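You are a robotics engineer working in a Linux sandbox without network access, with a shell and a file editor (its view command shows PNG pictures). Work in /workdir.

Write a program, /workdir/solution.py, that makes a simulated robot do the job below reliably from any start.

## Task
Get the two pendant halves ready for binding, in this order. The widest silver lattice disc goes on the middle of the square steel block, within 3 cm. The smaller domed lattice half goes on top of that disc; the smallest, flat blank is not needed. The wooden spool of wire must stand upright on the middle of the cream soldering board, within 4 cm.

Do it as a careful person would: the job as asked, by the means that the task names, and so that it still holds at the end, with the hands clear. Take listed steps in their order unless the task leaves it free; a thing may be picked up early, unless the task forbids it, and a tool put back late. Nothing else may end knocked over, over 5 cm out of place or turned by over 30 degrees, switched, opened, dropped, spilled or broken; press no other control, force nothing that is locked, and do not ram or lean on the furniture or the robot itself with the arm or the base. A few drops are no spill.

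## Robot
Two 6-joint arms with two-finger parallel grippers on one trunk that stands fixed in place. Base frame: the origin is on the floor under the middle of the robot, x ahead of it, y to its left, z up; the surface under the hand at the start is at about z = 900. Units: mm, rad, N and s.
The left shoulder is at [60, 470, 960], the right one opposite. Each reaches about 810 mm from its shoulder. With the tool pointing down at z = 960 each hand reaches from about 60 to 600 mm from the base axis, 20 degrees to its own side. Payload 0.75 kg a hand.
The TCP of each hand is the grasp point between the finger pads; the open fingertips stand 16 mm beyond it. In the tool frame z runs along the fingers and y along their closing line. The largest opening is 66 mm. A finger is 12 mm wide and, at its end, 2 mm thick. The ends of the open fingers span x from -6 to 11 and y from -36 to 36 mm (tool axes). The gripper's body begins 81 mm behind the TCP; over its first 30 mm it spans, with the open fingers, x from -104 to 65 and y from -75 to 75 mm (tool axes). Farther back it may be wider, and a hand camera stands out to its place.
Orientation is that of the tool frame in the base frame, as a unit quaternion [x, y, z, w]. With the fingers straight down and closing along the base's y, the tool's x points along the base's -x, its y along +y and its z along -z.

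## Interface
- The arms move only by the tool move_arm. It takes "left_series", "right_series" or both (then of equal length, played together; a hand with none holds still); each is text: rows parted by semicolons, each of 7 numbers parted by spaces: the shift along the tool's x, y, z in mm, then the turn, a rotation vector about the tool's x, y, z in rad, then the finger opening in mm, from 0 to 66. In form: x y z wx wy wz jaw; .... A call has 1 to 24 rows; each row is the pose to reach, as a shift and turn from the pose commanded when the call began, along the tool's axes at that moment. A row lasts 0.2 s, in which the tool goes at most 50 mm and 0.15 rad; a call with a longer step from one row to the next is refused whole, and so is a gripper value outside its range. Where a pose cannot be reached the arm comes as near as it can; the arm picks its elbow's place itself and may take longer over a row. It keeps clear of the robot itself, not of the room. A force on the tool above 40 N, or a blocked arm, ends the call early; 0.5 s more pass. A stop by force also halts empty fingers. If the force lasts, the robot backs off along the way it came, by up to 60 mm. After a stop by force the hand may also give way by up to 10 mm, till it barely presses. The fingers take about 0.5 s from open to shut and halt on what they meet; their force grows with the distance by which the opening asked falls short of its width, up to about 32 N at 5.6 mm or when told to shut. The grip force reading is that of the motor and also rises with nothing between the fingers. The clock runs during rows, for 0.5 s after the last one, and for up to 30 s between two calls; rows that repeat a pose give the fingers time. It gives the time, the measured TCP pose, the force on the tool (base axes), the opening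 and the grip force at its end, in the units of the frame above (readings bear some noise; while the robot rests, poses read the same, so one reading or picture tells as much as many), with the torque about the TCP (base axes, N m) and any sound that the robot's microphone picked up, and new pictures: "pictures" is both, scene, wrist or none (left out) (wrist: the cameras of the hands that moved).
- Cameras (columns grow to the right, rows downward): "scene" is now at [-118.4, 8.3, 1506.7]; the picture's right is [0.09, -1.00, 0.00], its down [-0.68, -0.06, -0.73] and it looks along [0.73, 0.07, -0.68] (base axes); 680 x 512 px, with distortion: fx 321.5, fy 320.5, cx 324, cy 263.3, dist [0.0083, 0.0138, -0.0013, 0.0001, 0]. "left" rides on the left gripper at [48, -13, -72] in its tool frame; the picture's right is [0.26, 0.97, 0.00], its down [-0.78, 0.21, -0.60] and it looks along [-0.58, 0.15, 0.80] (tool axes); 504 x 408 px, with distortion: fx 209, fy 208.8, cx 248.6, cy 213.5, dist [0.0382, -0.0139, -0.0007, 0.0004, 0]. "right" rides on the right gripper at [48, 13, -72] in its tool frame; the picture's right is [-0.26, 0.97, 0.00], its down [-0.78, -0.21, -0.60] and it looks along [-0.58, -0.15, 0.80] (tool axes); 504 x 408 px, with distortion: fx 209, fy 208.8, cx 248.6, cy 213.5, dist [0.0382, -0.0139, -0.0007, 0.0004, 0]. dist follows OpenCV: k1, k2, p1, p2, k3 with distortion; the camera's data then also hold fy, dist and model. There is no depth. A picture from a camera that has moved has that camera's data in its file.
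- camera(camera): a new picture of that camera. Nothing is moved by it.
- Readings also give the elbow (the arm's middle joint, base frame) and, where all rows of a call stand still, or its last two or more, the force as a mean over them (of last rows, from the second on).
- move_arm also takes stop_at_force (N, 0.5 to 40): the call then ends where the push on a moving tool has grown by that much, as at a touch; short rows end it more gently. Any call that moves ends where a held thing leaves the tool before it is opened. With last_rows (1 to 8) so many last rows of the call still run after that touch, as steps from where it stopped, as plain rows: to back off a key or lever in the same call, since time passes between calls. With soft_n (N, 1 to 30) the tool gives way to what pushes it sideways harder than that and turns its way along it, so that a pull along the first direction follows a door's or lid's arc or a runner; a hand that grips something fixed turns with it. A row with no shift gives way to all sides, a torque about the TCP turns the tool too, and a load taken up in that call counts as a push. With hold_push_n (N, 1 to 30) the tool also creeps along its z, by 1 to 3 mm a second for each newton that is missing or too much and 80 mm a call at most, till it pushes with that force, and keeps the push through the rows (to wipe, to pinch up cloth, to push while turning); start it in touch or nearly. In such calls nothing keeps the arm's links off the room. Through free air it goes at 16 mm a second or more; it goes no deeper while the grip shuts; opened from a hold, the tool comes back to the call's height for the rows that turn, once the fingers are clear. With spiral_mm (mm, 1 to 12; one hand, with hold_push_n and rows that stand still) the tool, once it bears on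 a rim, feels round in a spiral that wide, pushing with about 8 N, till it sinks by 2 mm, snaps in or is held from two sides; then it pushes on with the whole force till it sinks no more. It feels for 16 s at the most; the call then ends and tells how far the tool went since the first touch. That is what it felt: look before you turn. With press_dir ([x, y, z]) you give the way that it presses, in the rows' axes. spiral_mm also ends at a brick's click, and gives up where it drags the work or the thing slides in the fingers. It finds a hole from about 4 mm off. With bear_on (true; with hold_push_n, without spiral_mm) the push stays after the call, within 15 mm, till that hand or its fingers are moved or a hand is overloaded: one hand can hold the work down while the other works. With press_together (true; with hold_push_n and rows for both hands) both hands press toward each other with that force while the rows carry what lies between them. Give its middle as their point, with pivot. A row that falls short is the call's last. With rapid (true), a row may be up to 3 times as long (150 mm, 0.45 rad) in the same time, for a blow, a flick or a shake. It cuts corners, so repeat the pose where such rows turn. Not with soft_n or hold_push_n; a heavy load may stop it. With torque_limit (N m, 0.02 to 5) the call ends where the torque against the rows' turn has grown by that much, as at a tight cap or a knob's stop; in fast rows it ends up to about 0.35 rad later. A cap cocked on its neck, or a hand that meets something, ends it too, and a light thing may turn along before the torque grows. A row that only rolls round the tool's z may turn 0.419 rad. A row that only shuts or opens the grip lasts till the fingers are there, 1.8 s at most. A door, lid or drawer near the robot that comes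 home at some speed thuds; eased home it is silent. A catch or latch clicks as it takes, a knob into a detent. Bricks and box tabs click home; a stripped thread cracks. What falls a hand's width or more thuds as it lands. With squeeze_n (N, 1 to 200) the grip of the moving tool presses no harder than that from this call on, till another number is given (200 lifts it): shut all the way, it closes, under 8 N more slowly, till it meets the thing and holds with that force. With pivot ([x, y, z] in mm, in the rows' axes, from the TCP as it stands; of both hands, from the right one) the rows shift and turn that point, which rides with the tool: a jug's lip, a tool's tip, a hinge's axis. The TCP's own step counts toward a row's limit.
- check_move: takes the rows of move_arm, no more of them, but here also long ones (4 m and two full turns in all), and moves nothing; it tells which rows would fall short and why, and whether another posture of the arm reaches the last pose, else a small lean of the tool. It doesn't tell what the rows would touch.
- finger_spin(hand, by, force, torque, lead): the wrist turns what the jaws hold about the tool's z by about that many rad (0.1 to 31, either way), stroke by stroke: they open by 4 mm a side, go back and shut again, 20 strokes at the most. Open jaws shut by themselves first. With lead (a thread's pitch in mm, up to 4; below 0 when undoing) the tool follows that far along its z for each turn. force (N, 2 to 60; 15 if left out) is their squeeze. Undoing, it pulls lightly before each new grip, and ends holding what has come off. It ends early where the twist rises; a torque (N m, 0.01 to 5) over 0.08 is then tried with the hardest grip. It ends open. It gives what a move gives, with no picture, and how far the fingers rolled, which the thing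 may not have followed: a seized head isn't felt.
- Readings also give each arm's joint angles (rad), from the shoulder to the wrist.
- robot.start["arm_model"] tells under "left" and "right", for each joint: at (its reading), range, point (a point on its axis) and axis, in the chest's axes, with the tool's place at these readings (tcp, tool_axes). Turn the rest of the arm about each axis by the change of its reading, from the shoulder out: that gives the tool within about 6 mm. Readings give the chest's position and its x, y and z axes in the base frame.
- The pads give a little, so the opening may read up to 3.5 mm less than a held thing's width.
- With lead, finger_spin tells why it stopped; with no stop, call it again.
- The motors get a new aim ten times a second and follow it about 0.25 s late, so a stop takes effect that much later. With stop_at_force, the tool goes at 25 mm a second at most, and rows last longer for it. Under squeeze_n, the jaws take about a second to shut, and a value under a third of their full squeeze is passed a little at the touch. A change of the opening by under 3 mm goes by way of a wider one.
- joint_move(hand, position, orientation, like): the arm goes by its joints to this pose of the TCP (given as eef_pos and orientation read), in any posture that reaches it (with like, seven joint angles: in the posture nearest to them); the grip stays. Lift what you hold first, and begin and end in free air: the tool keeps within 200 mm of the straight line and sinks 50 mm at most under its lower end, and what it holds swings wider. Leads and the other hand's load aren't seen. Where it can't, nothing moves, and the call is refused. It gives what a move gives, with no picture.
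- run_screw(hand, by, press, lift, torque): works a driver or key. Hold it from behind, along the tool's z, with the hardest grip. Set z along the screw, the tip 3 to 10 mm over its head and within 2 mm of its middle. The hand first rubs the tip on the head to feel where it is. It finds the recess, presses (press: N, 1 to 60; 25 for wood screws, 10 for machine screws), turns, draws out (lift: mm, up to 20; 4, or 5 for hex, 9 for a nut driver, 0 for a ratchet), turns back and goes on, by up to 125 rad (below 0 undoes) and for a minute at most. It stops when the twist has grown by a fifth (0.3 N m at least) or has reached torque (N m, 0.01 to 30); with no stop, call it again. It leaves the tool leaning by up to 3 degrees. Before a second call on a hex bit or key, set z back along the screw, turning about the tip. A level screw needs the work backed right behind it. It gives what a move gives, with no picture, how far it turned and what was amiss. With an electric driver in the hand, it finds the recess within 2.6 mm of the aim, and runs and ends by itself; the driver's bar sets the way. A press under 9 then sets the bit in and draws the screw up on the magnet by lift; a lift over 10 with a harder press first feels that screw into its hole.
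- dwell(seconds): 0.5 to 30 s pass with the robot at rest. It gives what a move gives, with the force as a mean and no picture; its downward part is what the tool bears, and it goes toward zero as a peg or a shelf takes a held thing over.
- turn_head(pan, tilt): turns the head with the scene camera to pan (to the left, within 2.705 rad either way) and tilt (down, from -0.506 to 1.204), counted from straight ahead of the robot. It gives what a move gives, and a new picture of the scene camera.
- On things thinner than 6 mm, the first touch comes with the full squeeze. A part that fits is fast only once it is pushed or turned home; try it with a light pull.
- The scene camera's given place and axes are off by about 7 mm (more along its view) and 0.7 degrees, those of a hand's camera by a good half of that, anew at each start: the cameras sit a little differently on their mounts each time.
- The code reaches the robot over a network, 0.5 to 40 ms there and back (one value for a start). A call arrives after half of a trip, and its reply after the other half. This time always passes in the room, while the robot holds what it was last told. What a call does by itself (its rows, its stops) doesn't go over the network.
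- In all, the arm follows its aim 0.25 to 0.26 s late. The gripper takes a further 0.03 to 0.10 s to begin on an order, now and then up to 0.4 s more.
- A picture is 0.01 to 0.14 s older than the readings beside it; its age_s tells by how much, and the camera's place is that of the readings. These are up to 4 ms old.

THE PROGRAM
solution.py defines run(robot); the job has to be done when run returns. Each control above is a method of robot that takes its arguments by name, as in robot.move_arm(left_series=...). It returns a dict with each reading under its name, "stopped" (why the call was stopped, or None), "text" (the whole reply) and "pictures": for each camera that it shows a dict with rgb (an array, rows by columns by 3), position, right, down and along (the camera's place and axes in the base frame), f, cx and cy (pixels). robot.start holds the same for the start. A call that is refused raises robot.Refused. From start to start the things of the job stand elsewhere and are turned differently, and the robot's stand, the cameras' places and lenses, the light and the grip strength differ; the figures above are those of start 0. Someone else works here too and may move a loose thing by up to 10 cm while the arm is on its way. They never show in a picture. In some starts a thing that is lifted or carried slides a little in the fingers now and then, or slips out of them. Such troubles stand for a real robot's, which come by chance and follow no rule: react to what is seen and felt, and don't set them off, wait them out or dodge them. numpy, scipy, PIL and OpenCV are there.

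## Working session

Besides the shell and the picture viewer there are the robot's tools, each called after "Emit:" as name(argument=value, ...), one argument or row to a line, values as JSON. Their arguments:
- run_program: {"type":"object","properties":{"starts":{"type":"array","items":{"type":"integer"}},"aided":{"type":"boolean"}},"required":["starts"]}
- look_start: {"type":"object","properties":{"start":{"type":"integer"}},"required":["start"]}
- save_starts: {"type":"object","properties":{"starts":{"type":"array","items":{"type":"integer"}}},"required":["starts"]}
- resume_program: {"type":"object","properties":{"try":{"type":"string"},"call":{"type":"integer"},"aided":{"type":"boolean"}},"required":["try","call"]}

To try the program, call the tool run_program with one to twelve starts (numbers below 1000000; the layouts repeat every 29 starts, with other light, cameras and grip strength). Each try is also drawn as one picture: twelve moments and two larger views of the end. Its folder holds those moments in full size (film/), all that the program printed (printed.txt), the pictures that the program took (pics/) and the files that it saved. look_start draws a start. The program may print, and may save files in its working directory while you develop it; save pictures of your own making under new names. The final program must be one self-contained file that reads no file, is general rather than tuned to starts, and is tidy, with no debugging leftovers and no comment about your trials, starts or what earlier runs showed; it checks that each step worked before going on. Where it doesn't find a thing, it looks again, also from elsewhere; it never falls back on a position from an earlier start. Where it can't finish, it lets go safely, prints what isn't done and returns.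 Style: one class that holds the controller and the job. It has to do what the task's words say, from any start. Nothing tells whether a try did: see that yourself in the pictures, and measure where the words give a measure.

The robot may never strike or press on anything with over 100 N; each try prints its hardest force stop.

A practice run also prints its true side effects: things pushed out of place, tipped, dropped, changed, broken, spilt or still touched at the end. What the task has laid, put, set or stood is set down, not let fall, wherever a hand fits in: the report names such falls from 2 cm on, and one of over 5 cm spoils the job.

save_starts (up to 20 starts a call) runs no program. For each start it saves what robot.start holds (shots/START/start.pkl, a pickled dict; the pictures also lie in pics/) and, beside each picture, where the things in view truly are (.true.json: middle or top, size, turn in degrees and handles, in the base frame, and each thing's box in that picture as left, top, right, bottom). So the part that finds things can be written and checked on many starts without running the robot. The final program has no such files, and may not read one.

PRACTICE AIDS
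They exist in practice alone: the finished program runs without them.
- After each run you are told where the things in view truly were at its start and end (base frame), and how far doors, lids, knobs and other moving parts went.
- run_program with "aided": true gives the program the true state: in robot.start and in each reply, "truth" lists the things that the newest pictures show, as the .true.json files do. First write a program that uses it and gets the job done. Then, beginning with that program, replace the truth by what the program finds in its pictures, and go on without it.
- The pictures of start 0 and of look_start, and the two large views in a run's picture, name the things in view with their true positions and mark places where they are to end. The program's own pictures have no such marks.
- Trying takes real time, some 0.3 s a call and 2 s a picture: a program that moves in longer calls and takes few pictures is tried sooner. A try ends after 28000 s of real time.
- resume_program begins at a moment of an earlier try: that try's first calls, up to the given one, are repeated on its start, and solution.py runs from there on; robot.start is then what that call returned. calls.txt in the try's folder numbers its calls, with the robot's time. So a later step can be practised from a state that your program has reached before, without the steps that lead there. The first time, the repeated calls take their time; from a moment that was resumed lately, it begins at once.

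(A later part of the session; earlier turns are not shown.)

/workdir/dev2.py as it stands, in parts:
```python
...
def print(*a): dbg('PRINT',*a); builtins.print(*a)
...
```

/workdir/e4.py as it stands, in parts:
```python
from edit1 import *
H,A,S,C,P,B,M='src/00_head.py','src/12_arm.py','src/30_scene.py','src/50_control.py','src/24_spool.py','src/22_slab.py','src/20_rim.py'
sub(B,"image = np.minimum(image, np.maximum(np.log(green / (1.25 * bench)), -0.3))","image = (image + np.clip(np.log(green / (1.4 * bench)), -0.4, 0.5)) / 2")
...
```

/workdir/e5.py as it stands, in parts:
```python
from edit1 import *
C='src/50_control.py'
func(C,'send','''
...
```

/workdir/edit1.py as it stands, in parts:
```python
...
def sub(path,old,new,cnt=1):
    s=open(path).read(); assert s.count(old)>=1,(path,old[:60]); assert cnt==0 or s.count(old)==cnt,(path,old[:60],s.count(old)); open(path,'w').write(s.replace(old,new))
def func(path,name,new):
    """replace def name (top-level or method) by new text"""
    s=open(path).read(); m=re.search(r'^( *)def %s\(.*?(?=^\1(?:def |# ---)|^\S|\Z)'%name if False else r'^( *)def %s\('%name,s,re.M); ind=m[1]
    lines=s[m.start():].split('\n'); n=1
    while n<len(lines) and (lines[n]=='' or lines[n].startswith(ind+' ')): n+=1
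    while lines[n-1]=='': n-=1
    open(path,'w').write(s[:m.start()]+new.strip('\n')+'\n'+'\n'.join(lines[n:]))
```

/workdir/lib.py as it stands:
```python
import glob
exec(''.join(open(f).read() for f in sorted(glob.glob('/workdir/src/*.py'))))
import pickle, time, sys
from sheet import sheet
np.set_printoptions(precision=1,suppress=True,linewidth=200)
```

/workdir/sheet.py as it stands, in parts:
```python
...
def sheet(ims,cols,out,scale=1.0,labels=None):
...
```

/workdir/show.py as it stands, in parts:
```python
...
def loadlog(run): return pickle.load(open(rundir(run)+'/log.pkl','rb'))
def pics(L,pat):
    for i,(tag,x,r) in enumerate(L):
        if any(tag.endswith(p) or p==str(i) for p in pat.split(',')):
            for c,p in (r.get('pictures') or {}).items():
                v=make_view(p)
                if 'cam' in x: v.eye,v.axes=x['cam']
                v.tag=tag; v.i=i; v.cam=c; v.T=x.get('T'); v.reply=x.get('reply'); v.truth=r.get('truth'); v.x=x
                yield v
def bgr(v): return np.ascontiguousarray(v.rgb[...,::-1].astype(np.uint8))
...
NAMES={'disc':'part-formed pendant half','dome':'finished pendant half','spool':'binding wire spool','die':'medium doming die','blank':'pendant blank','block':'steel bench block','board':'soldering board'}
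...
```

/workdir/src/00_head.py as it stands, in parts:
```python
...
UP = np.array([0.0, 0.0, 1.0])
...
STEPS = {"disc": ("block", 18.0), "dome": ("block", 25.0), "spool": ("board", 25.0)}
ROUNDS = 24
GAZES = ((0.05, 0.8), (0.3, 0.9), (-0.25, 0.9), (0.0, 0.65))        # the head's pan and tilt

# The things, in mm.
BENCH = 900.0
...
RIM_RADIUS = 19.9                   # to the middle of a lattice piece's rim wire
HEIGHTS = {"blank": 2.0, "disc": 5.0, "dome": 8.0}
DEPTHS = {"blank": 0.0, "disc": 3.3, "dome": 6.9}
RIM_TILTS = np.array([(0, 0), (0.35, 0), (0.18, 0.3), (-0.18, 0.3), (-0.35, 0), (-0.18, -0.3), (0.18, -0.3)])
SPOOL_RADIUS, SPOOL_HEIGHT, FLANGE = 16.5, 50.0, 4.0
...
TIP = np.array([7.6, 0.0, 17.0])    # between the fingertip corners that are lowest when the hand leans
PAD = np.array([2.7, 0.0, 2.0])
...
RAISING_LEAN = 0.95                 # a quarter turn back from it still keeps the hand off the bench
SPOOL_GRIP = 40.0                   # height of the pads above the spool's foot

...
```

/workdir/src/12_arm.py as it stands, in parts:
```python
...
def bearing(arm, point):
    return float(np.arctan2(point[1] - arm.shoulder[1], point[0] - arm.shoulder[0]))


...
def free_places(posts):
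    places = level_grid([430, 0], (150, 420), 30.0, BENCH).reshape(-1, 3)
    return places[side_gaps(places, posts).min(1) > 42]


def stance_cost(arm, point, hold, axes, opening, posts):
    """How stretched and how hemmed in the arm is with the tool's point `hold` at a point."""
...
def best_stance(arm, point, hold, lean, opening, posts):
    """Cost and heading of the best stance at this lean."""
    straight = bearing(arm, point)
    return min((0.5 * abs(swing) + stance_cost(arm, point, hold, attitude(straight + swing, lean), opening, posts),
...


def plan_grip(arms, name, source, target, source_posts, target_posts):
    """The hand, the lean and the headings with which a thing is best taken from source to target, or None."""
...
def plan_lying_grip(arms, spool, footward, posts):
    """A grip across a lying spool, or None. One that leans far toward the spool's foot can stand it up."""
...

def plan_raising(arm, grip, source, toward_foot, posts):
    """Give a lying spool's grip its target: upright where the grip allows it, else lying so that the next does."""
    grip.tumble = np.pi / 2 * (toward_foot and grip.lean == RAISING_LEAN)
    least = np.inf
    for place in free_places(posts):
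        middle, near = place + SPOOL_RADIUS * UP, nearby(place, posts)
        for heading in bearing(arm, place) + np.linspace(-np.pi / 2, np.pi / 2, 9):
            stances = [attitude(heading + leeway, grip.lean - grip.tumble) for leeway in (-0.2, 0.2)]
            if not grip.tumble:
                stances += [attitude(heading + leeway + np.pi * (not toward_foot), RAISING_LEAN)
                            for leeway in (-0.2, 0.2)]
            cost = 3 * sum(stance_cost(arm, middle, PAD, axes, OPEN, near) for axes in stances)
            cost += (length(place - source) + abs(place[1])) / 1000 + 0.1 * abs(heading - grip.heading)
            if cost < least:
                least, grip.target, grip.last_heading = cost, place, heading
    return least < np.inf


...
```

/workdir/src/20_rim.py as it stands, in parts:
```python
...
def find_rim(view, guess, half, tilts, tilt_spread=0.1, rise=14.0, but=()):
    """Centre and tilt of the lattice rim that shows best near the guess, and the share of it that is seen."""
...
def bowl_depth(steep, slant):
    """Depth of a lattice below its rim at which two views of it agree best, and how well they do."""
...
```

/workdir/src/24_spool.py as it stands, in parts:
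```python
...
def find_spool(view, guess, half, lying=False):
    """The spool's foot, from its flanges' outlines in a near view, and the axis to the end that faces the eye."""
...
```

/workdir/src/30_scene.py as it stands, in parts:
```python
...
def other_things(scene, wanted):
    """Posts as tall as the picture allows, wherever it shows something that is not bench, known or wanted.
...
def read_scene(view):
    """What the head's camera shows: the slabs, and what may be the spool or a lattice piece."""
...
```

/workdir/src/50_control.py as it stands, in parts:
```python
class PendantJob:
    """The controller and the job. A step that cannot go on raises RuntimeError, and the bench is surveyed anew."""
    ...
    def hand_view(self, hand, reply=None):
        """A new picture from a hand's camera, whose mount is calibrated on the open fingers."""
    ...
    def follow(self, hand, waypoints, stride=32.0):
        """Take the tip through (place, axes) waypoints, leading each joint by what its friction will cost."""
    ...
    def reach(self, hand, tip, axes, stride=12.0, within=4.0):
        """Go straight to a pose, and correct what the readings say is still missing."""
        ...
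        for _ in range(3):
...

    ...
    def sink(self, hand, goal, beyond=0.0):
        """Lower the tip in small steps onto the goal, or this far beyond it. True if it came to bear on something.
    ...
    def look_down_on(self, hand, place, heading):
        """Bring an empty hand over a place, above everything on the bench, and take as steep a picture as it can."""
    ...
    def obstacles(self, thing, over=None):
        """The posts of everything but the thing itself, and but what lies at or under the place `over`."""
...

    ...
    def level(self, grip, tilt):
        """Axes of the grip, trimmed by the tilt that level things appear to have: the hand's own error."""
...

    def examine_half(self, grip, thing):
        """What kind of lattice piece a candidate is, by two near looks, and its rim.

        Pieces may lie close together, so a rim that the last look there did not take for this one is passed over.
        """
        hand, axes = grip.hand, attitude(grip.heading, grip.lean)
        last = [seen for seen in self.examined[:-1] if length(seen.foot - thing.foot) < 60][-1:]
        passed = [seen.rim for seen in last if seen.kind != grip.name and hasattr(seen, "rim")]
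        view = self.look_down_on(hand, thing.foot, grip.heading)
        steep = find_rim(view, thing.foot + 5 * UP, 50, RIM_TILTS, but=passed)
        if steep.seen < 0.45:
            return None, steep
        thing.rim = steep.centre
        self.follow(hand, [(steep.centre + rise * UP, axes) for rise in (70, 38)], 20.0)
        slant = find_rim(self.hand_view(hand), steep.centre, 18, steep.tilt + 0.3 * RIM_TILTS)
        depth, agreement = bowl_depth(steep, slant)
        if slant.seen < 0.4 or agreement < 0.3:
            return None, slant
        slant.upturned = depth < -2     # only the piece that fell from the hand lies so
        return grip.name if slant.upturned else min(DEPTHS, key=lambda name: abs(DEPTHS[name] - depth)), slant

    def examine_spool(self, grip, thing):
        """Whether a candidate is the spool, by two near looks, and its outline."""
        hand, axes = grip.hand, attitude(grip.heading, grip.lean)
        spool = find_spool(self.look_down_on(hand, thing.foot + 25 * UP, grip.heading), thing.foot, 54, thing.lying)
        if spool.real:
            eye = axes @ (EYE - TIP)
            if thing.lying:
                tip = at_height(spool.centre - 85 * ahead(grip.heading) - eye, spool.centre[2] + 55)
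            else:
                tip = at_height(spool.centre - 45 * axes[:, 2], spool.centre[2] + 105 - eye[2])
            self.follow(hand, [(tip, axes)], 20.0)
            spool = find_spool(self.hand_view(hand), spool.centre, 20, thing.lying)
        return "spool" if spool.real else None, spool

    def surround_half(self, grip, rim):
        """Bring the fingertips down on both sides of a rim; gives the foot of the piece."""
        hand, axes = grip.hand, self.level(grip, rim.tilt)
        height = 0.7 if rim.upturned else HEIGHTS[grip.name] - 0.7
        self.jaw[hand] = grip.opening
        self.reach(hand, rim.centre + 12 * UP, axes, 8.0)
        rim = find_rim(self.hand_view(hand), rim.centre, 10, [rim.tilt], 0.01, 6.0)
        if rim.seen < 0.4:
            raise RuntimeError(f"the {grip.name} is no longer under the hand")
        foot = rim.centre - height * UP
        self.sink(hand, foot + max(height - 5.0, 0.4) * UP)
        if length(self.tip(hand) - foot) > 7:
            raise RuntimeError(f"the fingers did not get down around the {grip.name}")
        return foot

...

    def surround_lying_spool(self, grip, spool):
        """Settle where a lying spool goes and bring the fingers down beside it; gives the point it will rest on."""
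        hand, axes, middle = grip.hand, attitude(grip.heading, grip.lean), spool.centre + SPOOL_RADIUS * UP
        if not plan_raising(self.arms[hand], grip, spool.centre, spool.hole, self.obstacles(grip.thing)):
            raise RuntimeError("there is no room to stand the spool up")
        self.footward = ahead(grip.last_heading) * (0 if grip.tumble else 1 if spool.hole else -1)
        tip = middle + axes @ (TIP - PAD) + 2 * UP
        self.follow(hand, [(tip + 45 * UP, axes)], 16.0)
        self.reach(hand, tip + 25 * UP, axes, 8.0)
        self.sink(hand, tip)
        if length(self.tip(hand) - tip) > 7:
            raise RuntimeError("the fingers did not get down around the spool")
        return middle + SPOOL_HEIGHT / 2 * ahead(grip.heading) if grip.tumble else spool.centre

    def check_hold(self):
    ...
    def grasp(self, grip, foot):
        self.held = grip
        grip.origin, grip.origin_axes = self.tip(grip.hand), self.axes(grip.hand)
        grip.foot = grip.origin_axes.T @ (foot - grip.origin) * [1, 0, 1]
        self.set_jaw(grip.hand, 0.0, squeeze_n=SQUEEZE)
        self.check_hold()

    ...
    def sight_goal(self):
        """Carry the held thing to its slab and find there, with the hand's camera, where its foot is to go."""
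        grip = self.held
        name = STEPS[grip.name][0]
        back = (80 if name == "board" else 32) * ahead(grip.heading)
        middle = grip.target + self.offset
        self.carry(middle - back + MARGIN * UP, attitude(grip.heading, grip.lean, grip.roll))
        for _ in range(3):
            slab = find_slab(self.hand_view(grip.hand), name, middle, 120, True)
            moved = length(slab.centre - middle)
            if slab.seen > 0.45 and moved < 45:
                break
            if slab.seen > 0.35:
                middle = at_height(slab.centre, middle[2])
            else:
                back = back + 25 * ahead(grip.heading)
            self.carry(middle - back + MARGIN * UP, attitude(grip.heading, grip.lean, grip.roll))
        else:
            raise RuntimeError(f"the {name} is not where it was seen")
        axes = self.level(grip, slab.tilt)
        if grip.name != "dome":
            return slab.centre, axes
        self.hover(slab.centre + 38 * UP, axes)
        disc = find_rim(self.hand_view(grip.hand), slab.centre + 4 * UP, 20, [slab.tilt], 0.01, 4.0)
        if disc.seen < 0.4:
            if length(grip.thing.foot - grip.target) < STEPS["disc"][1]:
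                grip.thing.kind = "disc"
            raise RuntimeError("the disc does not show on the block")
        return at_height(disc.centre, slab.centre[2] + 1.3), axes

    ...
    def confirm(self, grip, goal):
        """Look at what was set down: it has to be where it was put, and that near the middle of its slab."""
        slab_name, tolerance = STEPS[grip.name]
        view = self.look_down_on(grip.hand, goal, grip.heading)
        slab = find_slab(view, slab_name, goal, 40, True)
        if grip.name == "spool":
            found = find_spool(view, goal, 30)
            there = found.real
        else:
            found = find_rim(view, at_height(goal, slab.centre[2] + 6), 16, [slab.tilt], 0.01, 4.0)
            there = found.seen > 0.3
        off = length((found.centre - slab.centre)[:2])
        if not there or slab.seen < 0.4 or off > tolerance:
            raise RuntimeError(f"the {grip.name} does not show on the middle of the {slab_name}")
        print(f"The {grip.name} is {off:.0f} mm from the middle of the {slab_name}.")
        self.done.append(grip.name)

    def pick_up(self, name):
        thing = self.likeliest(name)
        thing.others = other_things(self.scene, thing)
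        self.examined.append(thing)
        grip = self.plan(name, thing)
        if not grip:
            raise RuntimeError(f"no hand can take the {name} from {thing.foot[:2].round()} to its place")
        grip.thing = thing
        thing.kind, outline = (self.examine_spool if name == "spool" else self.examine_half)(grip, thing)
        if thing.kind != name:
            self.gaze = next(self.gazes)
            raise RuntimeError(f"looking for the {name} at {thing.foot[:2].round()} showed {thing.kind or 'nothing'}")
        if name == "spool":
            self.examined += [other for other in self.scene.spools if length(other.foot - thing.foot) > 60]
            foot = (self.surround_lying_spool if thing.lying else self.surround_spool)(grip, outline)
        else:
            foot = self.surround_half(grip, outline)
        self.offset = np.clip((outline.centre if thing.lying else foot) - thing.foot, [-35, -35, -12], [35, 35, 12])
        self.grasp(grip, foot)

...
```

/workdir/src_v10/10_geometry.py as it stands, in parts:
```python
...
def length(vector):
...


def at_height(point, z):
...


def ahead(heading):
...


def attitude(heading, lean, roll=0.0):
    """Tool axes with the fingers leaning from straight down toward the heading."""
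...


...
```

View /workdir/v/a.png

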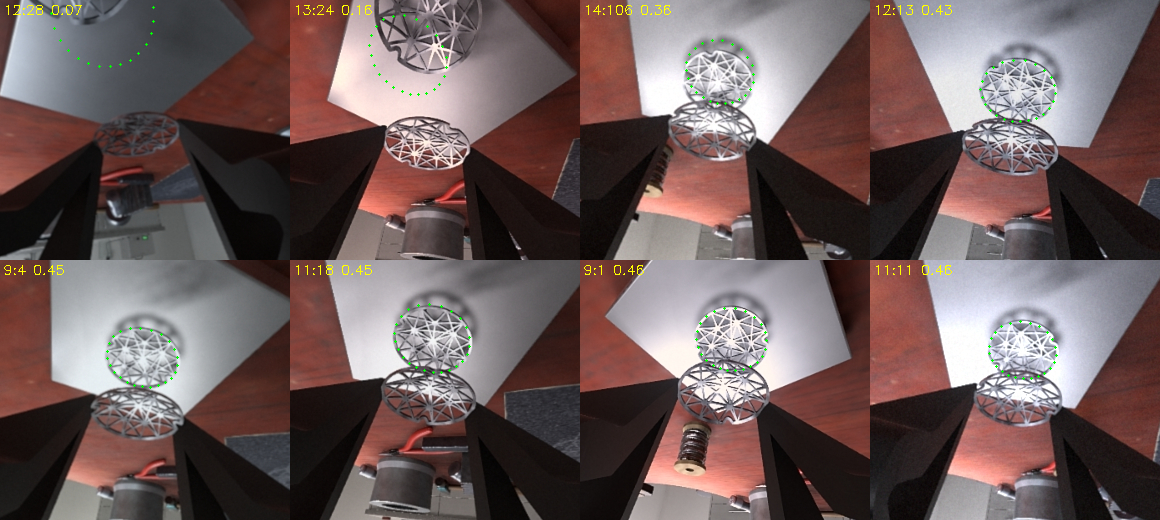

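```bash
cd /workdir && cp -r src src_v11 && python3 - <<'EOF'
from edit1 import *
p='src/50_control.py'
func(p,'plan','''
    def plan(self, name, thing, arms):
        """A grip that takes the thing to its slab or, where no hand can, to a free place where another hand can."""
        def grip_for(source, target):
            return plan_grip(arms, name, source, target, self.obstacles(thing, source), self.obstacles(thing, target))

        if thing.lying:
            return plan_lying_grip(arms, thing, self.footward, self.obstacles(thing, thing.foot))
        middle = self.scene.slabs[STEPS[name][0]].centre
        places = sorted(free_places(self.obstacles(thing)), key=lambda place: length(place - middle))
        relays = (grip_for(thing.foot, place) for place in places[:40] if grip_for(place, middle))
        return grip_for(thing.foot, middle) or next(filter(None, relays), None)

    def arm_in_scene(self, hand):
        """The arm, for planning, in the frame in which the head sees things."""
        return SimpleNamespace(shoulder=self.arms[hand].shoulder - self.offset)

    def note_offset(self, thing, found):
        self.offset = np.clip(found - thing.foot, -HEAD_ERROR, HEAD_ERROR)

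    def replan(self, grip, found):
        """Suit the grip to where the hand's camera has found the thing."""
        self.note_offset(grip.thing, found)
        vars(grip).update(vars(self.plan(grip.name, grip.thing, {grip.hand: self.arm_in_scene(grip.hand)}) or grip))

    def plan_righting(self, grip, toward_foot):
        if not plan_raising(self.arm_in_scene(grip.hand), grip, toward_foot, self.obstacles(grip.thing)):
            raise RuntimeError(f"there is no room to turn the {grip.name} the right way up")
''')
func(p,'examine_half','''
    def look_aslant(self, grip, rim):
        self.follow(grip.hand, [(rim.centre + rise * UP, attitude(grip.heading, grip.lean)) for rise in (70, 38)], 20.0)
        return find_rim(self.hand_view(grip.hand), rim.centre, 18, rim.tilt + 0.3 * RIM_TILTS)

    def examine_half(self, grip):
        """What kind of lattice piece a candidate is, by two near looks, and its rim.

        Pieces may lie close together, so a rim that the last look there did not take for this one is passed over.
        """
        thing = grip.thing
        last = [seen for seen in self.examined[:-1] if length(seen.foot - thing.foot) < 70][-1:]
        passed = [seen.rim for seen in last if seen.kind != grip.name and hasattr(seen, "rim")]
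        view = self.look_down_on(grip.hand, thing.foot, grip.heading)
        steep = find_rim(view, thing.foot + 5 * UP, 56, RIM_TILTS, but=passed)
        if steep.seen < 0.45:
            return None, steep
        thing.rim = steep.centre
        self.replan(grip, steep.centre)
        slant = self.look_aslant(grip, steep)
        depth, agreement = bowl_depth(steep, slant)
        if slant.seen < 0.4 or agreement < 0.3:
            return None, slant
        thing.upturned = depth < -2     # only the piece that fell from the hand lies so
        return grip.name if thing.upturned else min(DEPTHS, key=lambda name: abs(DEPTHS[name] - depth)), slant
''')
sub(p,'def examine_spool(self, grip, thing):','def examine_spool(self, grip):')
sub(p,'''        hand, axes = grip.hand, attitude(grip.heading, grip.lean)
        spool = find_spool(self.look_down_on(hand, thing.foot + 25 * UP, grip.heading), thing.foot, 54, thing.lying)
        if spool.real:
''','''        hand, thing = grip.hand, grip.thing
        spool = find_spool(self.look_down_on(hand, thing.foot + 25 * UP, grip.heading), thing.foot, 80, thing.lying)
        if spool.real:
            self.replan(grip, spool.centre)
            axes = attitude(grip.heading, grip.lean)
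''')
func(p,'surround_half','''
    def prepare_turning(self, grip, rim):
        """An upturned piece is stood on its edge, a little past upright, from where it sinks onto its bowl."""
        foot = grip.thing.foot
        cost, heading = best_stance(self.arm_in_scene(grip.hand), foot, TIP, RAISING_LEAN, grip.opening,
                                    self.obstacles(grip.thing, foot))
        if cost < 1:
            grip.heading, grip.lean = heading, RAISING_LEAN
            rim = self.look_aslant(grip, rim)
        self.plan_righting(grip, True)
        return rim

    def surround_half(self, grip, rim):
        """Bring the fingertips down on both sides of a rim; gives the foot of the piece."""
        upturned = grip.thing.upturned
        if upturned:
            rim = self.prepare_turning(grip, rim)
        hand, axes = grip.hand, self.level(grip, rim.tilt)
        height = 0.7 if upturned else HEIGHTS[grip.name] - 0.7
        self.jaw[hand] = grip.opening
        self.reach(hand, rim.centre + 12 * UP, axes, 8.0)
        rim = find_rim(self.hand_view(hand), rim.centre, 10, [rim.tilt], 0.01, 6.0)
        if rim.seen < 0.4:
            raise RuntimeError(f"the {grip.name} is no longer under the hand")
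        foot = rim.centre - height * UP
        self.sink(hand, foot + max(height - 5.0, 0.4) * UP, 7.0 * upturned)
        if length(self.tip(hand) - foot) > 7:
            raise RuntimeError(f"the fingers did not get down around the {grip.name}")
        return foot
''')
func(p,'surround_lying_spool','''
    def surround_lying_spool(self, grip, spool):
        """Settle where a lying spool goes and bring the fingers down beside it; gives the point under its middle."""
        hand, axes = grip.hand, attitude(grip.heading, grip.lean)
        self.plan_righting(grip, spool.hole)
        self.footward = ahead(grip.last_heading) * (0 if grip.tumble else 1 if spool.hole else -1)
        tip = spool.centre + axes @ (TIP - PAD) + (SPOOL_RADIUS + 2) * UP
        self.follow(hand, [(tip + 45 * UP, axes)], 16.0)
        self.reach(hand, tip + 25 * UP, axes, 8.0)
        self.sink(hand, tip)
        if length(self.tip(hand) - tip) > 7:
            raise RuntimeError("the fingers did not get down around the spool")
        return spool.centre
''')
sub(p,'''        self.held = grip
        grip.origin,''','''        """Shut the fingers, and note the point of the thing that it will be set down on."""
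        if grip.tumble:
            far, high = (SPOOL_HEIGHT / 2, SPOOL_RADIUS) if grip.name == "spool" else (RIM_RADIUS, 0.0)
            foot = foot + far * ahead(grip.heading) + high * UP
        self.held = grip
        grip.origin,''')
sub(p,'if disc.seen < 0.4:','if disc.seen < 0.3:')
sub(p,'''        self.done.append(grip.name)
''','''        self.done.append(grip.name)
        if grip.name == "disc":
            self.examined.append(SimpleNamespace(kind="disc", foot=grip.target, lying=False, rim=found.centre))
''')
sub(p,'grip = self.plan(name, thing)','grip = self.plan(name, thing, self.arms)')
sub(p,'self.examine_half)(grip, thing)','self.examine_half)(grip)')
sub(p,'''        self.offset = np.clip((outline.centre if thing.lying else foot) - thing.foot, [-35, -35, -12], [35, 35, 12])
''','''        self.note_offset(thing, foot)
''')
a='src/12_arm.py'
sub(a,'''def plan_raising(arm, grip, source, toward_foot, posts):
    """Give a lying spool's grip its target: upright where the grip allows it, else lying so that the next does."""
    grip.tumble = np.pi / 2 * (toward_foot and grip.lean == RAISING_LEAN)
''','''def plan_raising(arm, grip, toward_foot, posts):
    """Give a fallen thing's grip its target: on end where the grip allows it, else lying so that the next does."""
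    grip.tumble = TUMBLES[grip.name] * (toward_foot and grip.lean == RAISING_LEAN)
''')
sub(a,'length(place - source) + abs','length(place - grip.thing.foot) + abs')
h='src/00_head.py'
sub(h,'SPOOL_GRIP = ','TUMBLES = {"spool": np.pi / 2, "disc": 1.67, "dome": 1.67}\nSPOOL_GRIP = ')
sub(h,'''the head's pan and tilt
''','''the head's pan and tilt
HEAD_ERROR = np.array([55.0, 55.0, 12.0])                           # how far off its camera may place a thing
''')
EOF
cat > hook_flip.py <<'EOF'
def hook(j,R):
    STEPS.pop('spool',None)
    T=[t['top'] for t in R.start['truth'] if t['name']=='steel bench block' and 'top' in t][0]
    who=['dome','disc'][int(T[0]+T[1])%2]
    if who=='disc': STEPS.pop('dome',None)
    sur=j.surround_half
    def flip(grip,rim):
        if grip.name!=who: return sur(grip,rim)
        if grip.thing.upturned:
            j.surround_half=sur; print('upturned',who); return sur(grip,rim)
        rim=j.prepare_turning(grip,rim)
        if grip.tumble: grip.tumble=1.85; print('flipping')
        return sur(grip,rim)
    j.surround_half=flip
    globals()['ROUNDS']=10
EOF
bash build.sh dev2.py hook_flip.py
```

```text
unused ['NAMES', 'hook'] long []
missing attrs [] unused methods []
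```

Emit:
run_program(
  starts=[21,13,1,23,4,11],
  aided=true,
)

```text
start 21: the program ran to its end; ended at 295 s after 199 calls; force stops 0; side effects: none; picture: runs/015_start21/film.png
truly, at the start (base frame, mm): part-formed pendant half middle [266.0, 319.0, 902.0], turned -103.0 degrees; steel bench block top [567.0, 184.0, 920.0], turned -175.0 degrees; finished pendant half middle [280.0, 185.0, 904.0], turned 132.0 degrees; binding wire spool middle [495.0, 13.0, 925.0], turned 117.0 degrees; soldering board top [313.0, -8.0, 914.0], turned 41.0 degrees; medium doming die middle [560.0, 320.0, 926.0], turned -90.0 degrees; gas knob middle [560.0, -453.0, 1056.0], turned to 0.0 degrees (shut 0.0, open 90.0); spark button middle [551.0, -427.0, 1025.0], slid to -0.0 (shut 0.0, open 5.0); medium ball punch middle [560.0, 516.0, 955.0], turned -90.0 degrees; butane torch middle [566.0, -469.0, 972.0], turned -70.0 degrees; steel bench block middle [567.0, 184.0, 910.0], turned -169.0 degrees; smaller ball punch middle [560.0, 620.0, 952.0], turned -90.0 degrees; pendant blank middle [565.0, -333.0, 901.0], turned -90.0 degrees; punch rack middle [560.0, 620.0, 920.0], turned -90.0 degrees; soldering board middle [313.0, -8.0, 907.0], turned 43.0 degrees; slim ball punch middle [560.0, 672.0, 951.0], turned -90.0 degrees
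truly, at the end (base frame, mm): part-formed pendant half middle [569.0, 183.0, 922.0], turned 49.0 degrees; steel bench block top [567.0, 184.0, 920.0], turned -175.0 degrees; finished pendant half middle [280.0, 185.0, 904.0], turned 132.0 degrees; binding wire spool middle [495.0, 13.0, 925.0], turned 117.0 degrees; soldering board top [313.0, -8.0, 914.0], turned 41.0 degrees; nail brush middle [512.0, -750.0, 917.0], turned -90.0 degrees; smallest ball punch middle [560.0, 724.0, 950.0], turned -90.0 degrees; slim ball punch middle [560.0, 672.0, 951.0], turned -90.0 degrees; smaller ball punch middle [560.0, 620.0, 952.0], turned -90.0 degrees; small ball punch middle [560.0, 568.0, 953.0], turned -90.0 degrees; punch rack middle [560.0, 620.0, 920.0], turned -90.0 degrees; medium ball punch middle [560.0, 516.0, 955.0], turned -90.0 degrees; gas knob middle [560.0, -453.0, 1056.0], turned to 0.0 degrees (shut 0.0, open 90.0)
truly, parts that move: gas knob turns from 0 (shut) to 90 (open) degrees: 0 at the start, 0 to 0 on the way, 0 at the end; spark button slides from 0 (shut) to 5 (open) mm: -0 at the start, -0 to -0 on the way, -0 at the end; chain-nose pliers handle turns from 0 (shut) to 28 (open) degrees: 0 at the start, 0 to 0 on the way, 0 at the end
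flipping
upturned disc
Trouble: the disc is no longer under the hand.
The disc is 3 mm from the middle of the block.
The job is done.

start 13: the program ran to its end; ended at 460 s after 311 calls; force stops 0; side effects: pendant tipped; picture: runs/015_start13/film.png
truly, at the start (base frame, mm): part-formed pendant half middle [250.0, 157.0, 902.0], turned -26.0 degrees; steel bench block top [498.0, 144.0, 920.0], turned 156.0 degrees; finished pendant half middle [326.0, 108.0, 904.0], turned -44.0 degrees; binding wire spool middle [564.0, -65.0, 925.0], turned -145.0 degrees; soldering board top [342.0, -76.0, 914.0], turned 78.0 degrees; soldering board middle [342.0, -76.0, 907.0], turned 80.0 degrees; steel bench block middle [498.0, 144.0, 910.0], turned 162.0 degrees; silver ring middle [481.0, -263.0, 906.0], turned -90.0 degrees; silver ring middle [473.0, -287.0, 906.0], turned -90.0 degrees; silver ring middle [505.0, -263.0, 906.0], turned -90.0 degrees; parts dish middle [493.0, -280.0, 909.0], turned -90.0 degrees; silver ring middle [493.0, -301.0, 906.0], turned -90.0 degrees; silver ring middle [513.0, -287.0, 906.0], turned -90.0 degrees; hand file middle [568.0, -275.0, 911.0], turned -86.0 degrees; medium doming die middle [560.0, 320.0, 926.0], turned -90.0 degrees; pendant blank middle [503.0, -390.0, 901.0], turned -90.0 degrees
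truly, at the end (base frame, mm): part-formed pendant half middle [500.0, 144.0, 922.0], turned -14.0 degrees; steel bench block top [498.0, 144.0, 920.0], turned 156.0 degrees; finished pendant half middle [336.0, 148.0, 904.0], turned -126.0 degrees; binding wire spool middle [564.0, -65.0, 925.0], turned -145.0 degrees; soldering board top [342.0, -76.0, 914.0], turned 78.0 degrees; gas knob middle [498.0, -510.0, 1056.0], turned to 0.0 degrees (shut 0.0, open 90.0); nail brush middle [512.0, -750.0, 917.0], turned -90.0 degrees; spark button middle [489.0, -484.0, 1025.0], slid to -0.0 (shut 0.0, open 5.0); smallest ball punch middle [560.0, 724.0, 950.0], turned -90.0 degrees; butane torch middle [504.0, -526.0, 972.0], turned -70.0 degrees; slim ball punch middle [560.0, 672.0, 951.0], turned -90.0 degrees; smaller ball punch middle [560.0, 620.0, 952.0], turned -90.0 degrees; small ball punch middle [560.0, 568.0, 953.0], turned -90.0 degrees; punch rack middle [560.0, 620.0, 920.0], turned -90.0 degrees; medium ball punch middle [560.0, 516.0, 955.0], turned -90.0 degrees
truly, parts that move: spark button slides from 0 (shut) to 5 (open) mm: -0 at the start, -0 to -0 on the way, -0 at the end; gas knob turns from 0 (shut) to 90 (open) degrees: 0 at the start, 0 to 0 on the way, 0 at the end; chain-nose pliers handle turns from 0 (shut) to 28 (open) degrees: 0 at the start, 0 to 0 on the way, 0 at the end
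Trouble: the disc is no longer under the hand.
The disc is 3 mm from the middle of the block.
flipping
upturned dome
Not done: placing the dome

start 1: the program ran to its end; ended at 464 s after 321 calls; force stops 0; side effects: none; picture: runs/015_start1/film.png
truly, at the start (base frame, mm): part-formed pendant half middle [295.0, 302.0, 902.0], turned -1.0 degrees; steel bench block top [486.0, 123.0, 920.0], turned -176.0 degrees; finished pendant half middle [317.0, 102.0, 904.0], turned 85.0 degrees; binding wire spool middle [585.0, 31.0, 925.0], turned -177.0 degrees; soldering board top [371.0, -62.0, 914.0], turned -38.0 degrees; soldering board middle [371.0, -62.0, 907.0], turned -36.0 degrees; steel bench block middle [486.0, 123.0, 910.0], turned -170.0 degrees; medium doming die middle [560.0, 320.0, 926.0], turned -90.0 degrees; silver ring middle [482.0, -263.0, 906.0], turned -90.0 degrees; silver ring middle [474.0, -287.0, 906.0], turned -90.0 degrees; silver ring middle [506.0, -263.0, 906.0], turned -90.0 degrees; parts dish middle [494.0, -280.0, 909.0], turned -90.0 degrees; hand file middle [569.0, -275.0, 911.0], turned -86.0 degrees; silver ring middle [514.0, -286.0, 906.0], turned -90.0 degrees; medium ball punch middle [560.0, 516.0, 955.0], turned -90.0 degrees
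truly, at the end (base frame, mm): part-formed pendant half middle [418.0, 278.0, 902.0], turned 93.0 degrees; steel bench block top [486.0, 123.0, 920.0], turned -176.0 degrees; finished pendant half middle [317.0, 102.0, 904.0], turned 85.0 degrees; binding wire spool middle [585.0, 31.0, 925.0], turned -177.0 degrees; soldering board top [371.0, -62.0, 914.0], turned -38.0 degrees; nail brush middle [512.0, -750.0, 917.0], turned -90.0 degrees; gas knob middle [499.0, -510.0, 1056.0], turned to 0.0 degrees (shut 0.0, open 90.0); spark button middle [490.0, -484.0, 1025.0], slid to -0.0 (shut 0.0, open 5.0); smallest ball punch middle [560.0, 724.0, 950.0], turned -90.0 degrees; slim ball punch middle [560.0, 672.0, 951.0], turned -90.0 degrees; butane torch middle [505.0, -526.0, 972.0], turned -70.0 degrees; smaller ball punch middle [560.0, 620.0, 952.0], turned -90.0 degrees; small ball punch middle [560.0, 568.0, 953.0], turned -90.0 degrees; punch rack middle [560.0, 620.0, 920.0], turned -90.0 degrees; medium ball punch middle [560.0, 516.0, 955.0], turned -90.0 degrees
truly, parts that move: gas knob turns from 0 (shut) to 90 (open) degrees: 0 at the start, 0 to 0 on the way, 0 at the end; spark button slides from 0 (shut) to 5 (open) mm: -0 at the start, -0 to -0 on the way, -0 at the end; chain-nose pliers handle turns from 0 (shut) to 28 (open) degrees: 0 at the start, 0 to 0 on the way, 0 at the end
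Trouble: the disc is no longer under the hand.
Trouble: stopped in row 23 (left hand): the held thing left the tool; the commanded pose is now the measured one.
Not done: placing the disc

start 23: the program ran to its end; ended at 454 s after 286 calls; force stops 0; side effects: pendant tipped; picture: runs/015_start23/film.png
truly, at the start (base frame, mm): part-formed pendant half middle [335.0, 153.0, 902.0], turned -178.0 degrees; steel bench block top [563.0, 192.0, 920.0], turned -14.0 degrees; finished pendant half middle [379.0, 62.0, 904.0], turned -80.0 degrees; binding wire spool middle [628.0, -28.0, 925.0], turned 42.0 degrees; soldering board top [352.0, -102.0, 914.0], turned -16.0 degrees; soldering board middle [352.0, -102.0, 907.0], turned -14.0 degrees; steel bench block middle [563.0, 192.0, 910.0], turned -8.0 degrees; medium doming die middle [560.0, 320.0, 926.0], turned -90.0 degrees; silver ring middle [578.0, -263.0, 906.0], turned -90.0 degrees; silver ring middle [570.0, -287.0, 906.0], turned -90.0 degrees; silver ring middle [602.0, -263.0, 906.0], turned -90.0 degrees; parts dish middle [590.0, -280.0, 909.0], turned -90.0 degrees; medium ball punch middle [560.0, 516.0, 955.0], turned -90.0 degrees; silver ring middle [590.0, -301.0, 906.0], turned -90.0 degrees; silver ring middle [610.0, -286.0, 906.0], turned -90.0 degrees
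truly, at the end (base frame, mm): 
truly, parts that move: gas knob turns from 0 (shut) to 90 (open) degrees: 0 at the start, 0 to 0 on the way, 0 at the end; chain-nose pliers handle turns from 0 (shut) to 28 (open) degrees: 0 at the start, 0 to 0 on the way, 0 at the end
Trouble: the disc is no longer under the hand.
Trouble: looking for the disc at [384.  66.] showed dome.
flipping
upturned disc
Not done: placing the disc

start 4: the program ran to its end; ended at 448 s after 279 calls; force stops 0; side effects: none; picture: runs/015_start4/film.png
truly, at the start (base frame, mm): part-formed pendant half middle [377.0, 209.0, 902.0], turned -39.0 degrees; steel bench block top [512.0, 194.0, 920.0], turned -139.0 degrees; finished pendant half middle [280.0, 58.0, 904.0], turned -30.0 degrees; binding wire spool middle [611.0, -61.0, 925.0], turned 179.0 degrees; soldering board top [332.0, -167.0, 914.0], turned -2.0 degrees; soldering board middle [332.0, -167.0, 907.0], turned 0.0 degrees; steel bench block middle [512.0, 194.0, 910.0], turned -133.0 degrees; medium doming die middle [560.0, 320.0, 926.0], turned -90.0 degrees; silver ring middle [543.0, -295.0, 906.0], turned -90.0 degrees; silver ring middle [535.0, -319.0, 906.0], turned -90.0 degrees; silver ring middle [567.0, -295.0, 906.0], turned -90.0 degrees; parts dish middle [555.0, -312.0, 909.0], turned -90.0 degrees; silver ring middle [555.0, -333.0, 906.0], turned -90.0 degrees; silver ring middle [575.0, -318.0, 906.0], turned -90.0 degrees; hand file middle [630.0, -307.0, 911.0], turned -86.0 degrees; medium ball punch middle [560.0, 516.0, 955.0], turned -90.0 degrees
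truly, at the end (base frame, mm): part-formed pendant half middle [517.0, 191.0, 922.0], turned -52.0 degrees; steel bench block top [512.0, 194.0, 920.0], turned -139.0 degrees; finished pendant half middle [303.0, 51.0, 904.0], turned -67.0 degrees; binding wire spool middle [611.0, -61.0, 925.0], turned 179.0 degrees; soldering board top [332.0, -167.0, 914.0], turned -2.0 degrees; nail brush middle [512.0, -750.0, 917.0], turned -90.0 degrees; gas knob middle [560.0, -542.0, 1056.0], turned to 0.0 degrees (shut 0.0, open 90.0); smallest ball punch middle [560.0, 724.0, 950.0], turned -90.0 degrees; slim ball punch middle [560.0, 672.0, 951.0], turned -90.0 degrees; spark button middle [551.0, -516.0, 1025.0], slid to -0.0 (shut 0.0, open 5.0); smaller ball punch middle [560.0, 620.0, 952.0], turned -90.0 degrees; butane torch middle [566.0, -558.0, 972.0], turned -70.0 degrees; small ball punch middle [560.0, 568.0, 953.0], turned -90.0 degrees; punch rack middle [560.0, 620.0, 920.0], turned -90.0 degrees; medium ball punch middle [560.0, 516.0, 955.0], turned -90.0 degrees
truly, parts that move: gas knob turns from 0 (shut) to 90 (open) degrees: 0 at the start, 0 to 0 on the way, 0 at the end; spark button slides from 0 (shut) to 5 (open) mm: -0 at the start, -0 to -0 on the way, -0 at the end; chain-nose pliers handle turns from 0 (shut) to 28 (open) degrees: 0 at the start, 0 to 0 on the way, 0 at the end
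Trouble: the disc is no longer under the hand.
The disc is 7 mm from the middle of the block.
flipping
upturned dome
Trouble: stopped in row 3 (left hand): the held thing left the tool; the commanded pose is now the measured one.
Trouble: the fingers, 0 mm apart, do not hold the dome.
Trouble: the fingers, 15 mm apart, do not hold the dome.
Trouble: the fingers, 15 mm apart, do not hold the dome.
Trouble: stopped in row 1 (left hand): the held thing left the tool; the commanded pose is now the measured one.
Trouble: stopped in row 5 (left hand): the held thing left the tool; the commanded pose is now the measured one.
Trouble: the fingers, 15 mm apart, do not hold the dome.
Trouble: the fingers, 15 mm apart, do not hold the dome.
Trouble: the fingers, 0 mm apart, do not hold the dome.
Trouble: stopped in row 1 (left hand): the held thing left the tool; the commanded pose is now the measured one.
Not done: placing the dome

start 11: the program ran to its end; ended at 334 s after 221 calls; force stops 0; side effects: none; picture: runs/015_start11/film.png
truly, at the start (base frame, mm): part-formed pendant half middle [334.0, 307.0, 902.0], turned 35.0 degrees; steel bench block top [524.0, 147.0, 920.0], turned 142.0 degrees; finished pendant half middle [267.0, 103.0, 904.0], turned -45.0 degrees; binding wire spool middle [659.0, 144.0, 925.0], turned 0.0 degrees; soldering board top [316.0, -109.0, 914.0], turned -133.0 degrees; soldering board middle [316.0, -109.0, 907.0], turned -131.0 degrees; medium doming die middle [560.0, 320.0, 926.0], turned -90.0 degrees; steel bench block middle [524.0, 147.0, 910.0], turned 148.0 degrees; silver ring middle [543.0, -217.0, 906.0], turned -90.0 degrees; silver ring middle [535.0, -241.0, 906.0], turned -90.0 degrees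; silver ring middle [567.0, -217.0, 906.0], turned -90.0 degrees; parts dish middle [555.0, -234.0, 909.0], turned -90.0 degrees; silver ring middle [555.0, -255.0, 906.0], turned -90.0 degrees; silver ring middle [575.0, -241.0, 906.0], turned -90.0 degrees; hand file middle [630.0, -229.0, 911.0], turned -86.0 degrees; small ball punch middle [560.0, 568.0, 953.0], turned -90.0 degrees
truly, at the end (base frame, mm): part-formed pendant half middle [527.0, 147.0, 922.0], turned -51.0 degrees; steel bench block top [524.0, 147.0, 920.0], turned 142.0 degrees; finished pendant half middle [267.0, 103.0, 904.0], turned -45.0 degrees; binding wire spool middle [659.0, 144.0, 925.0], turned 0.0 degrees; soldering board top [316.0, -109.0, 914.0], turned -133.0 degrees; smallest ball punch middle [560.0, 724.0, 950.0], turned -90.0 degrees; slim ball punch middle [560.0, 672.0, 951.0], turned -90.0 degrees; smaller ball punch middle [560.0, 620.0, 952.0], turned -90.0 degrees; small ball punch middle [560.0, 568.0, 953.0], turned -90.0 degrees; punch rack middle [560.0, 620.0, 920.0], turned -90.0 degrees; gas knob middle [560.0, -464.0, 1056.0], turned to 0.0 degrees (shut 0.0, open 90.0); medium ball punch middle [560.0, 516.0, 955.0], turned -90.0 degrees; spark button middle [551.0, -439.0, 1025.0], slid to -0.0 (shut 0.0, open 5.0)
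truly, parts that move: gas knob turns from 0 (shut) to 90 (open) degrees: 0 at the start, 0 to 0 on the way, 0 at the end; spark button slides from 0 (shut) to 5 (open) mm: -0 at the start, -0 to -0 on the way, -0 at the end; chain-nose pliers handle turns from 0 (shut) to 28 (open) degrees: 0 at the start, 0 to 0 on the way, 0 at the end
flipping
upturned disc
Trouble: looking for the disc at [276. 104.] showed dome.
Trouble: stopped in row 5 (left hand): the held thing left the tool; the commanded pose is now the measured one.
The disc is 4 mm from the middle of the block.
The job is done.
```

```bash
cd /workdir && for s in 13 1 23; do grep -e "set_down/release/set_jaw" -e "PRINT [fu]" runs/015_start$s/debug.txt | sed 's/  */ /g; s/set_down.release.set_jaw//; s/F .*//; s/\.[0-9]\([], ]\)/\1/g' | tr '\n' ';'; echo; done; grep -e PRINT -e "T finished" -e grasp -e bowl runs/015_start4/debug.txt | sed 's/  */ /g; s/F \[.*\]//; s/\.0//g; s/T finished//; s/PRINT Trouble//; s/grasp.set_jaw/G/' | cut -c1-38 | awk '/upturned/{p=1} p' | tr '\n' ';' | cut -c1-2200
```

```text
 43  l [497 141 918] ; 76  l [328 75 898] ;PRINT flipping; 105  l [351 186 921] ;PRINT upturned dome; 138  l [339 147 902] ; 170  l [340 146. 902] ; 204  l [343. 145 902] ; 237  l [339 143 902] ; 272  l [338 147 903. ] ; 306  l [337 148 903] ;
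 38  l [410 271 897] ; 101  l [411 270 897] ; 137  l [412 273 898. ] ; 173  l [413 274 897] ; 208  l [412 272 897] ; 244  l [412 269 897] ; 280  l [411 272 897] ; 316  l [414 270 897] ;
 42  l [310 140. 897] ; 76  l [309. 141 897] ; 110  l [309 143 897] ; 144  l [310 145 897] ; 177  l [308 141 897] ; 212  l [281 51 897] ;PRINT flipping; 245  l [360 140 933] ;PRINT upturned disc; 281  l [307 117 897] ;
PRINT upturned dome; 101 G l [369.2 66. 910.5]  16.8;  [370, 75, 904] 180;: stopped in row 3 (left hand): the he;  [373, 81, 904] 180; * bowl_depth -12.25 0.66; 127 G l [375.2 89.2 898.3]  0;  [403, 85, 904] 180;: the fingers, 0 mm apart, do not hold; * bowl_depth -11.75 0.69; 151 G l [410.8 92. 903.6]  15;  [404, 82, 904] 180;: the fingers, 15 mm apart, do not hol;: the fingers, 15 mm apart, do not hol;  [406, 73, 904] 180;: stopped in row 1 (left hand): the he; * bowl_depth -8.75 0.82; 176 G l [410.5 82.9 897.2]  39.3;  [409, 76, 904] 180;: stopped in row 5 (left hand): the he; * bowl_depth -6.5 0.83; 206 G l [415. 81.2 904.1]  15.3;  [409, 72, 904] 180;: the fingers, 15 mm apart, do not hol;: the fingers, 15 mm apart, do not hol; * bowl_depth -12 0.67; 239 G l [409.1 83. 897.2]  0;  [425, 69, 904] 180;: the fingers, 0 mm apart, do not hold; * bowl_depth -13.75 0.47; 263 G l [433.3 78.4 897.5]  39.3;  [425, 70, 945] 180;  [336, 56, 939] 98;  [319, 52, 932] 84;  [318, 53, 929] 84;  [318, 53, 925] 84;  [319, 53, 921] 84;  [316, 54, 919] 69;  [303, 53, 907] 19;: stopped in row 1 (left hand): the he;  [302, 50, 906] 13;  [303, 51, 904] 0;PRINT Not done: placing the dome;
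```

```bash
cd /workdir && cat > t37.py <<'EOF'
from show import *
V=list(pics(loadlog('15:4'),'surround_half'))[-8:]
sheet([bgr(v)[110:270,130:370] for v in V],4,'v/a.png',1.2,labels=[str(v.i) for v in V])
EOF
python3 t37.py
```

```text
(no output)
```

View /workdir/v/a.png

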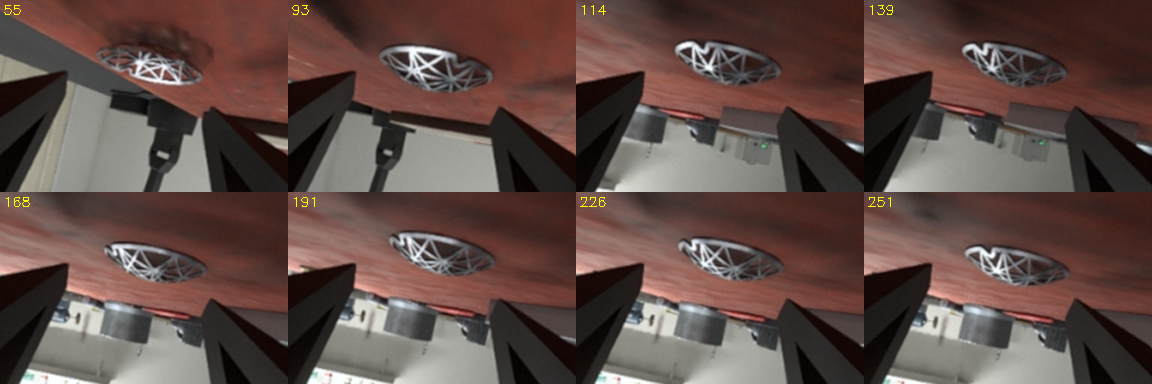

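```bash
cd /workdir && cat > t38.py <<'EOF'
from show import *
class R: pass
for r,who in (('15:13','dome'),('15:1','disc'),('15:23','disc')):
    L=loadlog(r); v=list(pics(L,'survey'))[-5]; rob=R(); rob.start=dict(L[0][2]); rob.start['pictures']={}
    j=PendantJob(rob); j.scene=S=read_scene(v); p=np.array(v.T[NAMES[who]]['centre']); th=min(S.lattices,key=lambda t:length(t.foot-p)); th.others=other_things(S,th)
    j.note_offset(th,at_height(p,900)); arm=j.arm_in_scene('left'); P=j.obstacles(th,th.foot); b=bearing(arm,th.foot)
    print(r,th.foot,best_stance(arm,th.foot,TIP,0.95,56,P))
    for hold,z,o in ((TIP,0,56),(PAD,16.5,66)): print([round(stance_cost(arm,th.foot+z*UP,hold,attitude(b+s,0.95),o,P),1) for s in np.arange(-1.5,1.6,0.3)])
EOF
python3 t38.py
```

```text
15:13 [340. 152. 900.] (inf, -1.9618397197704653)
[0.1, inf, inf, inf, inf, inf, inf, inf, inf, inf, 0.1]
[0.0, inf, inf, inf, inf, inf, inf, inf, inf, inf, 0.0]
15:1 [404. 278. 900.] (inf, -1.582283126166296)
[inf, inf, inf, inf, inf, inf, inf, inf, inf, inf, 0.1]
[5.5, inf, inf, inf, inf, inf, inf, inf, inf, inf, 0.0]
15:23 [308. 146. 900.] (inf, -2.021273827171349)
[0.0, inf, inf, inf, inf, inf, inf, inf, inf, inf, 2.0]
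[0.0, inf, inf, inf, inf, inf, inf, inf, inf, inf, 1.0]
```

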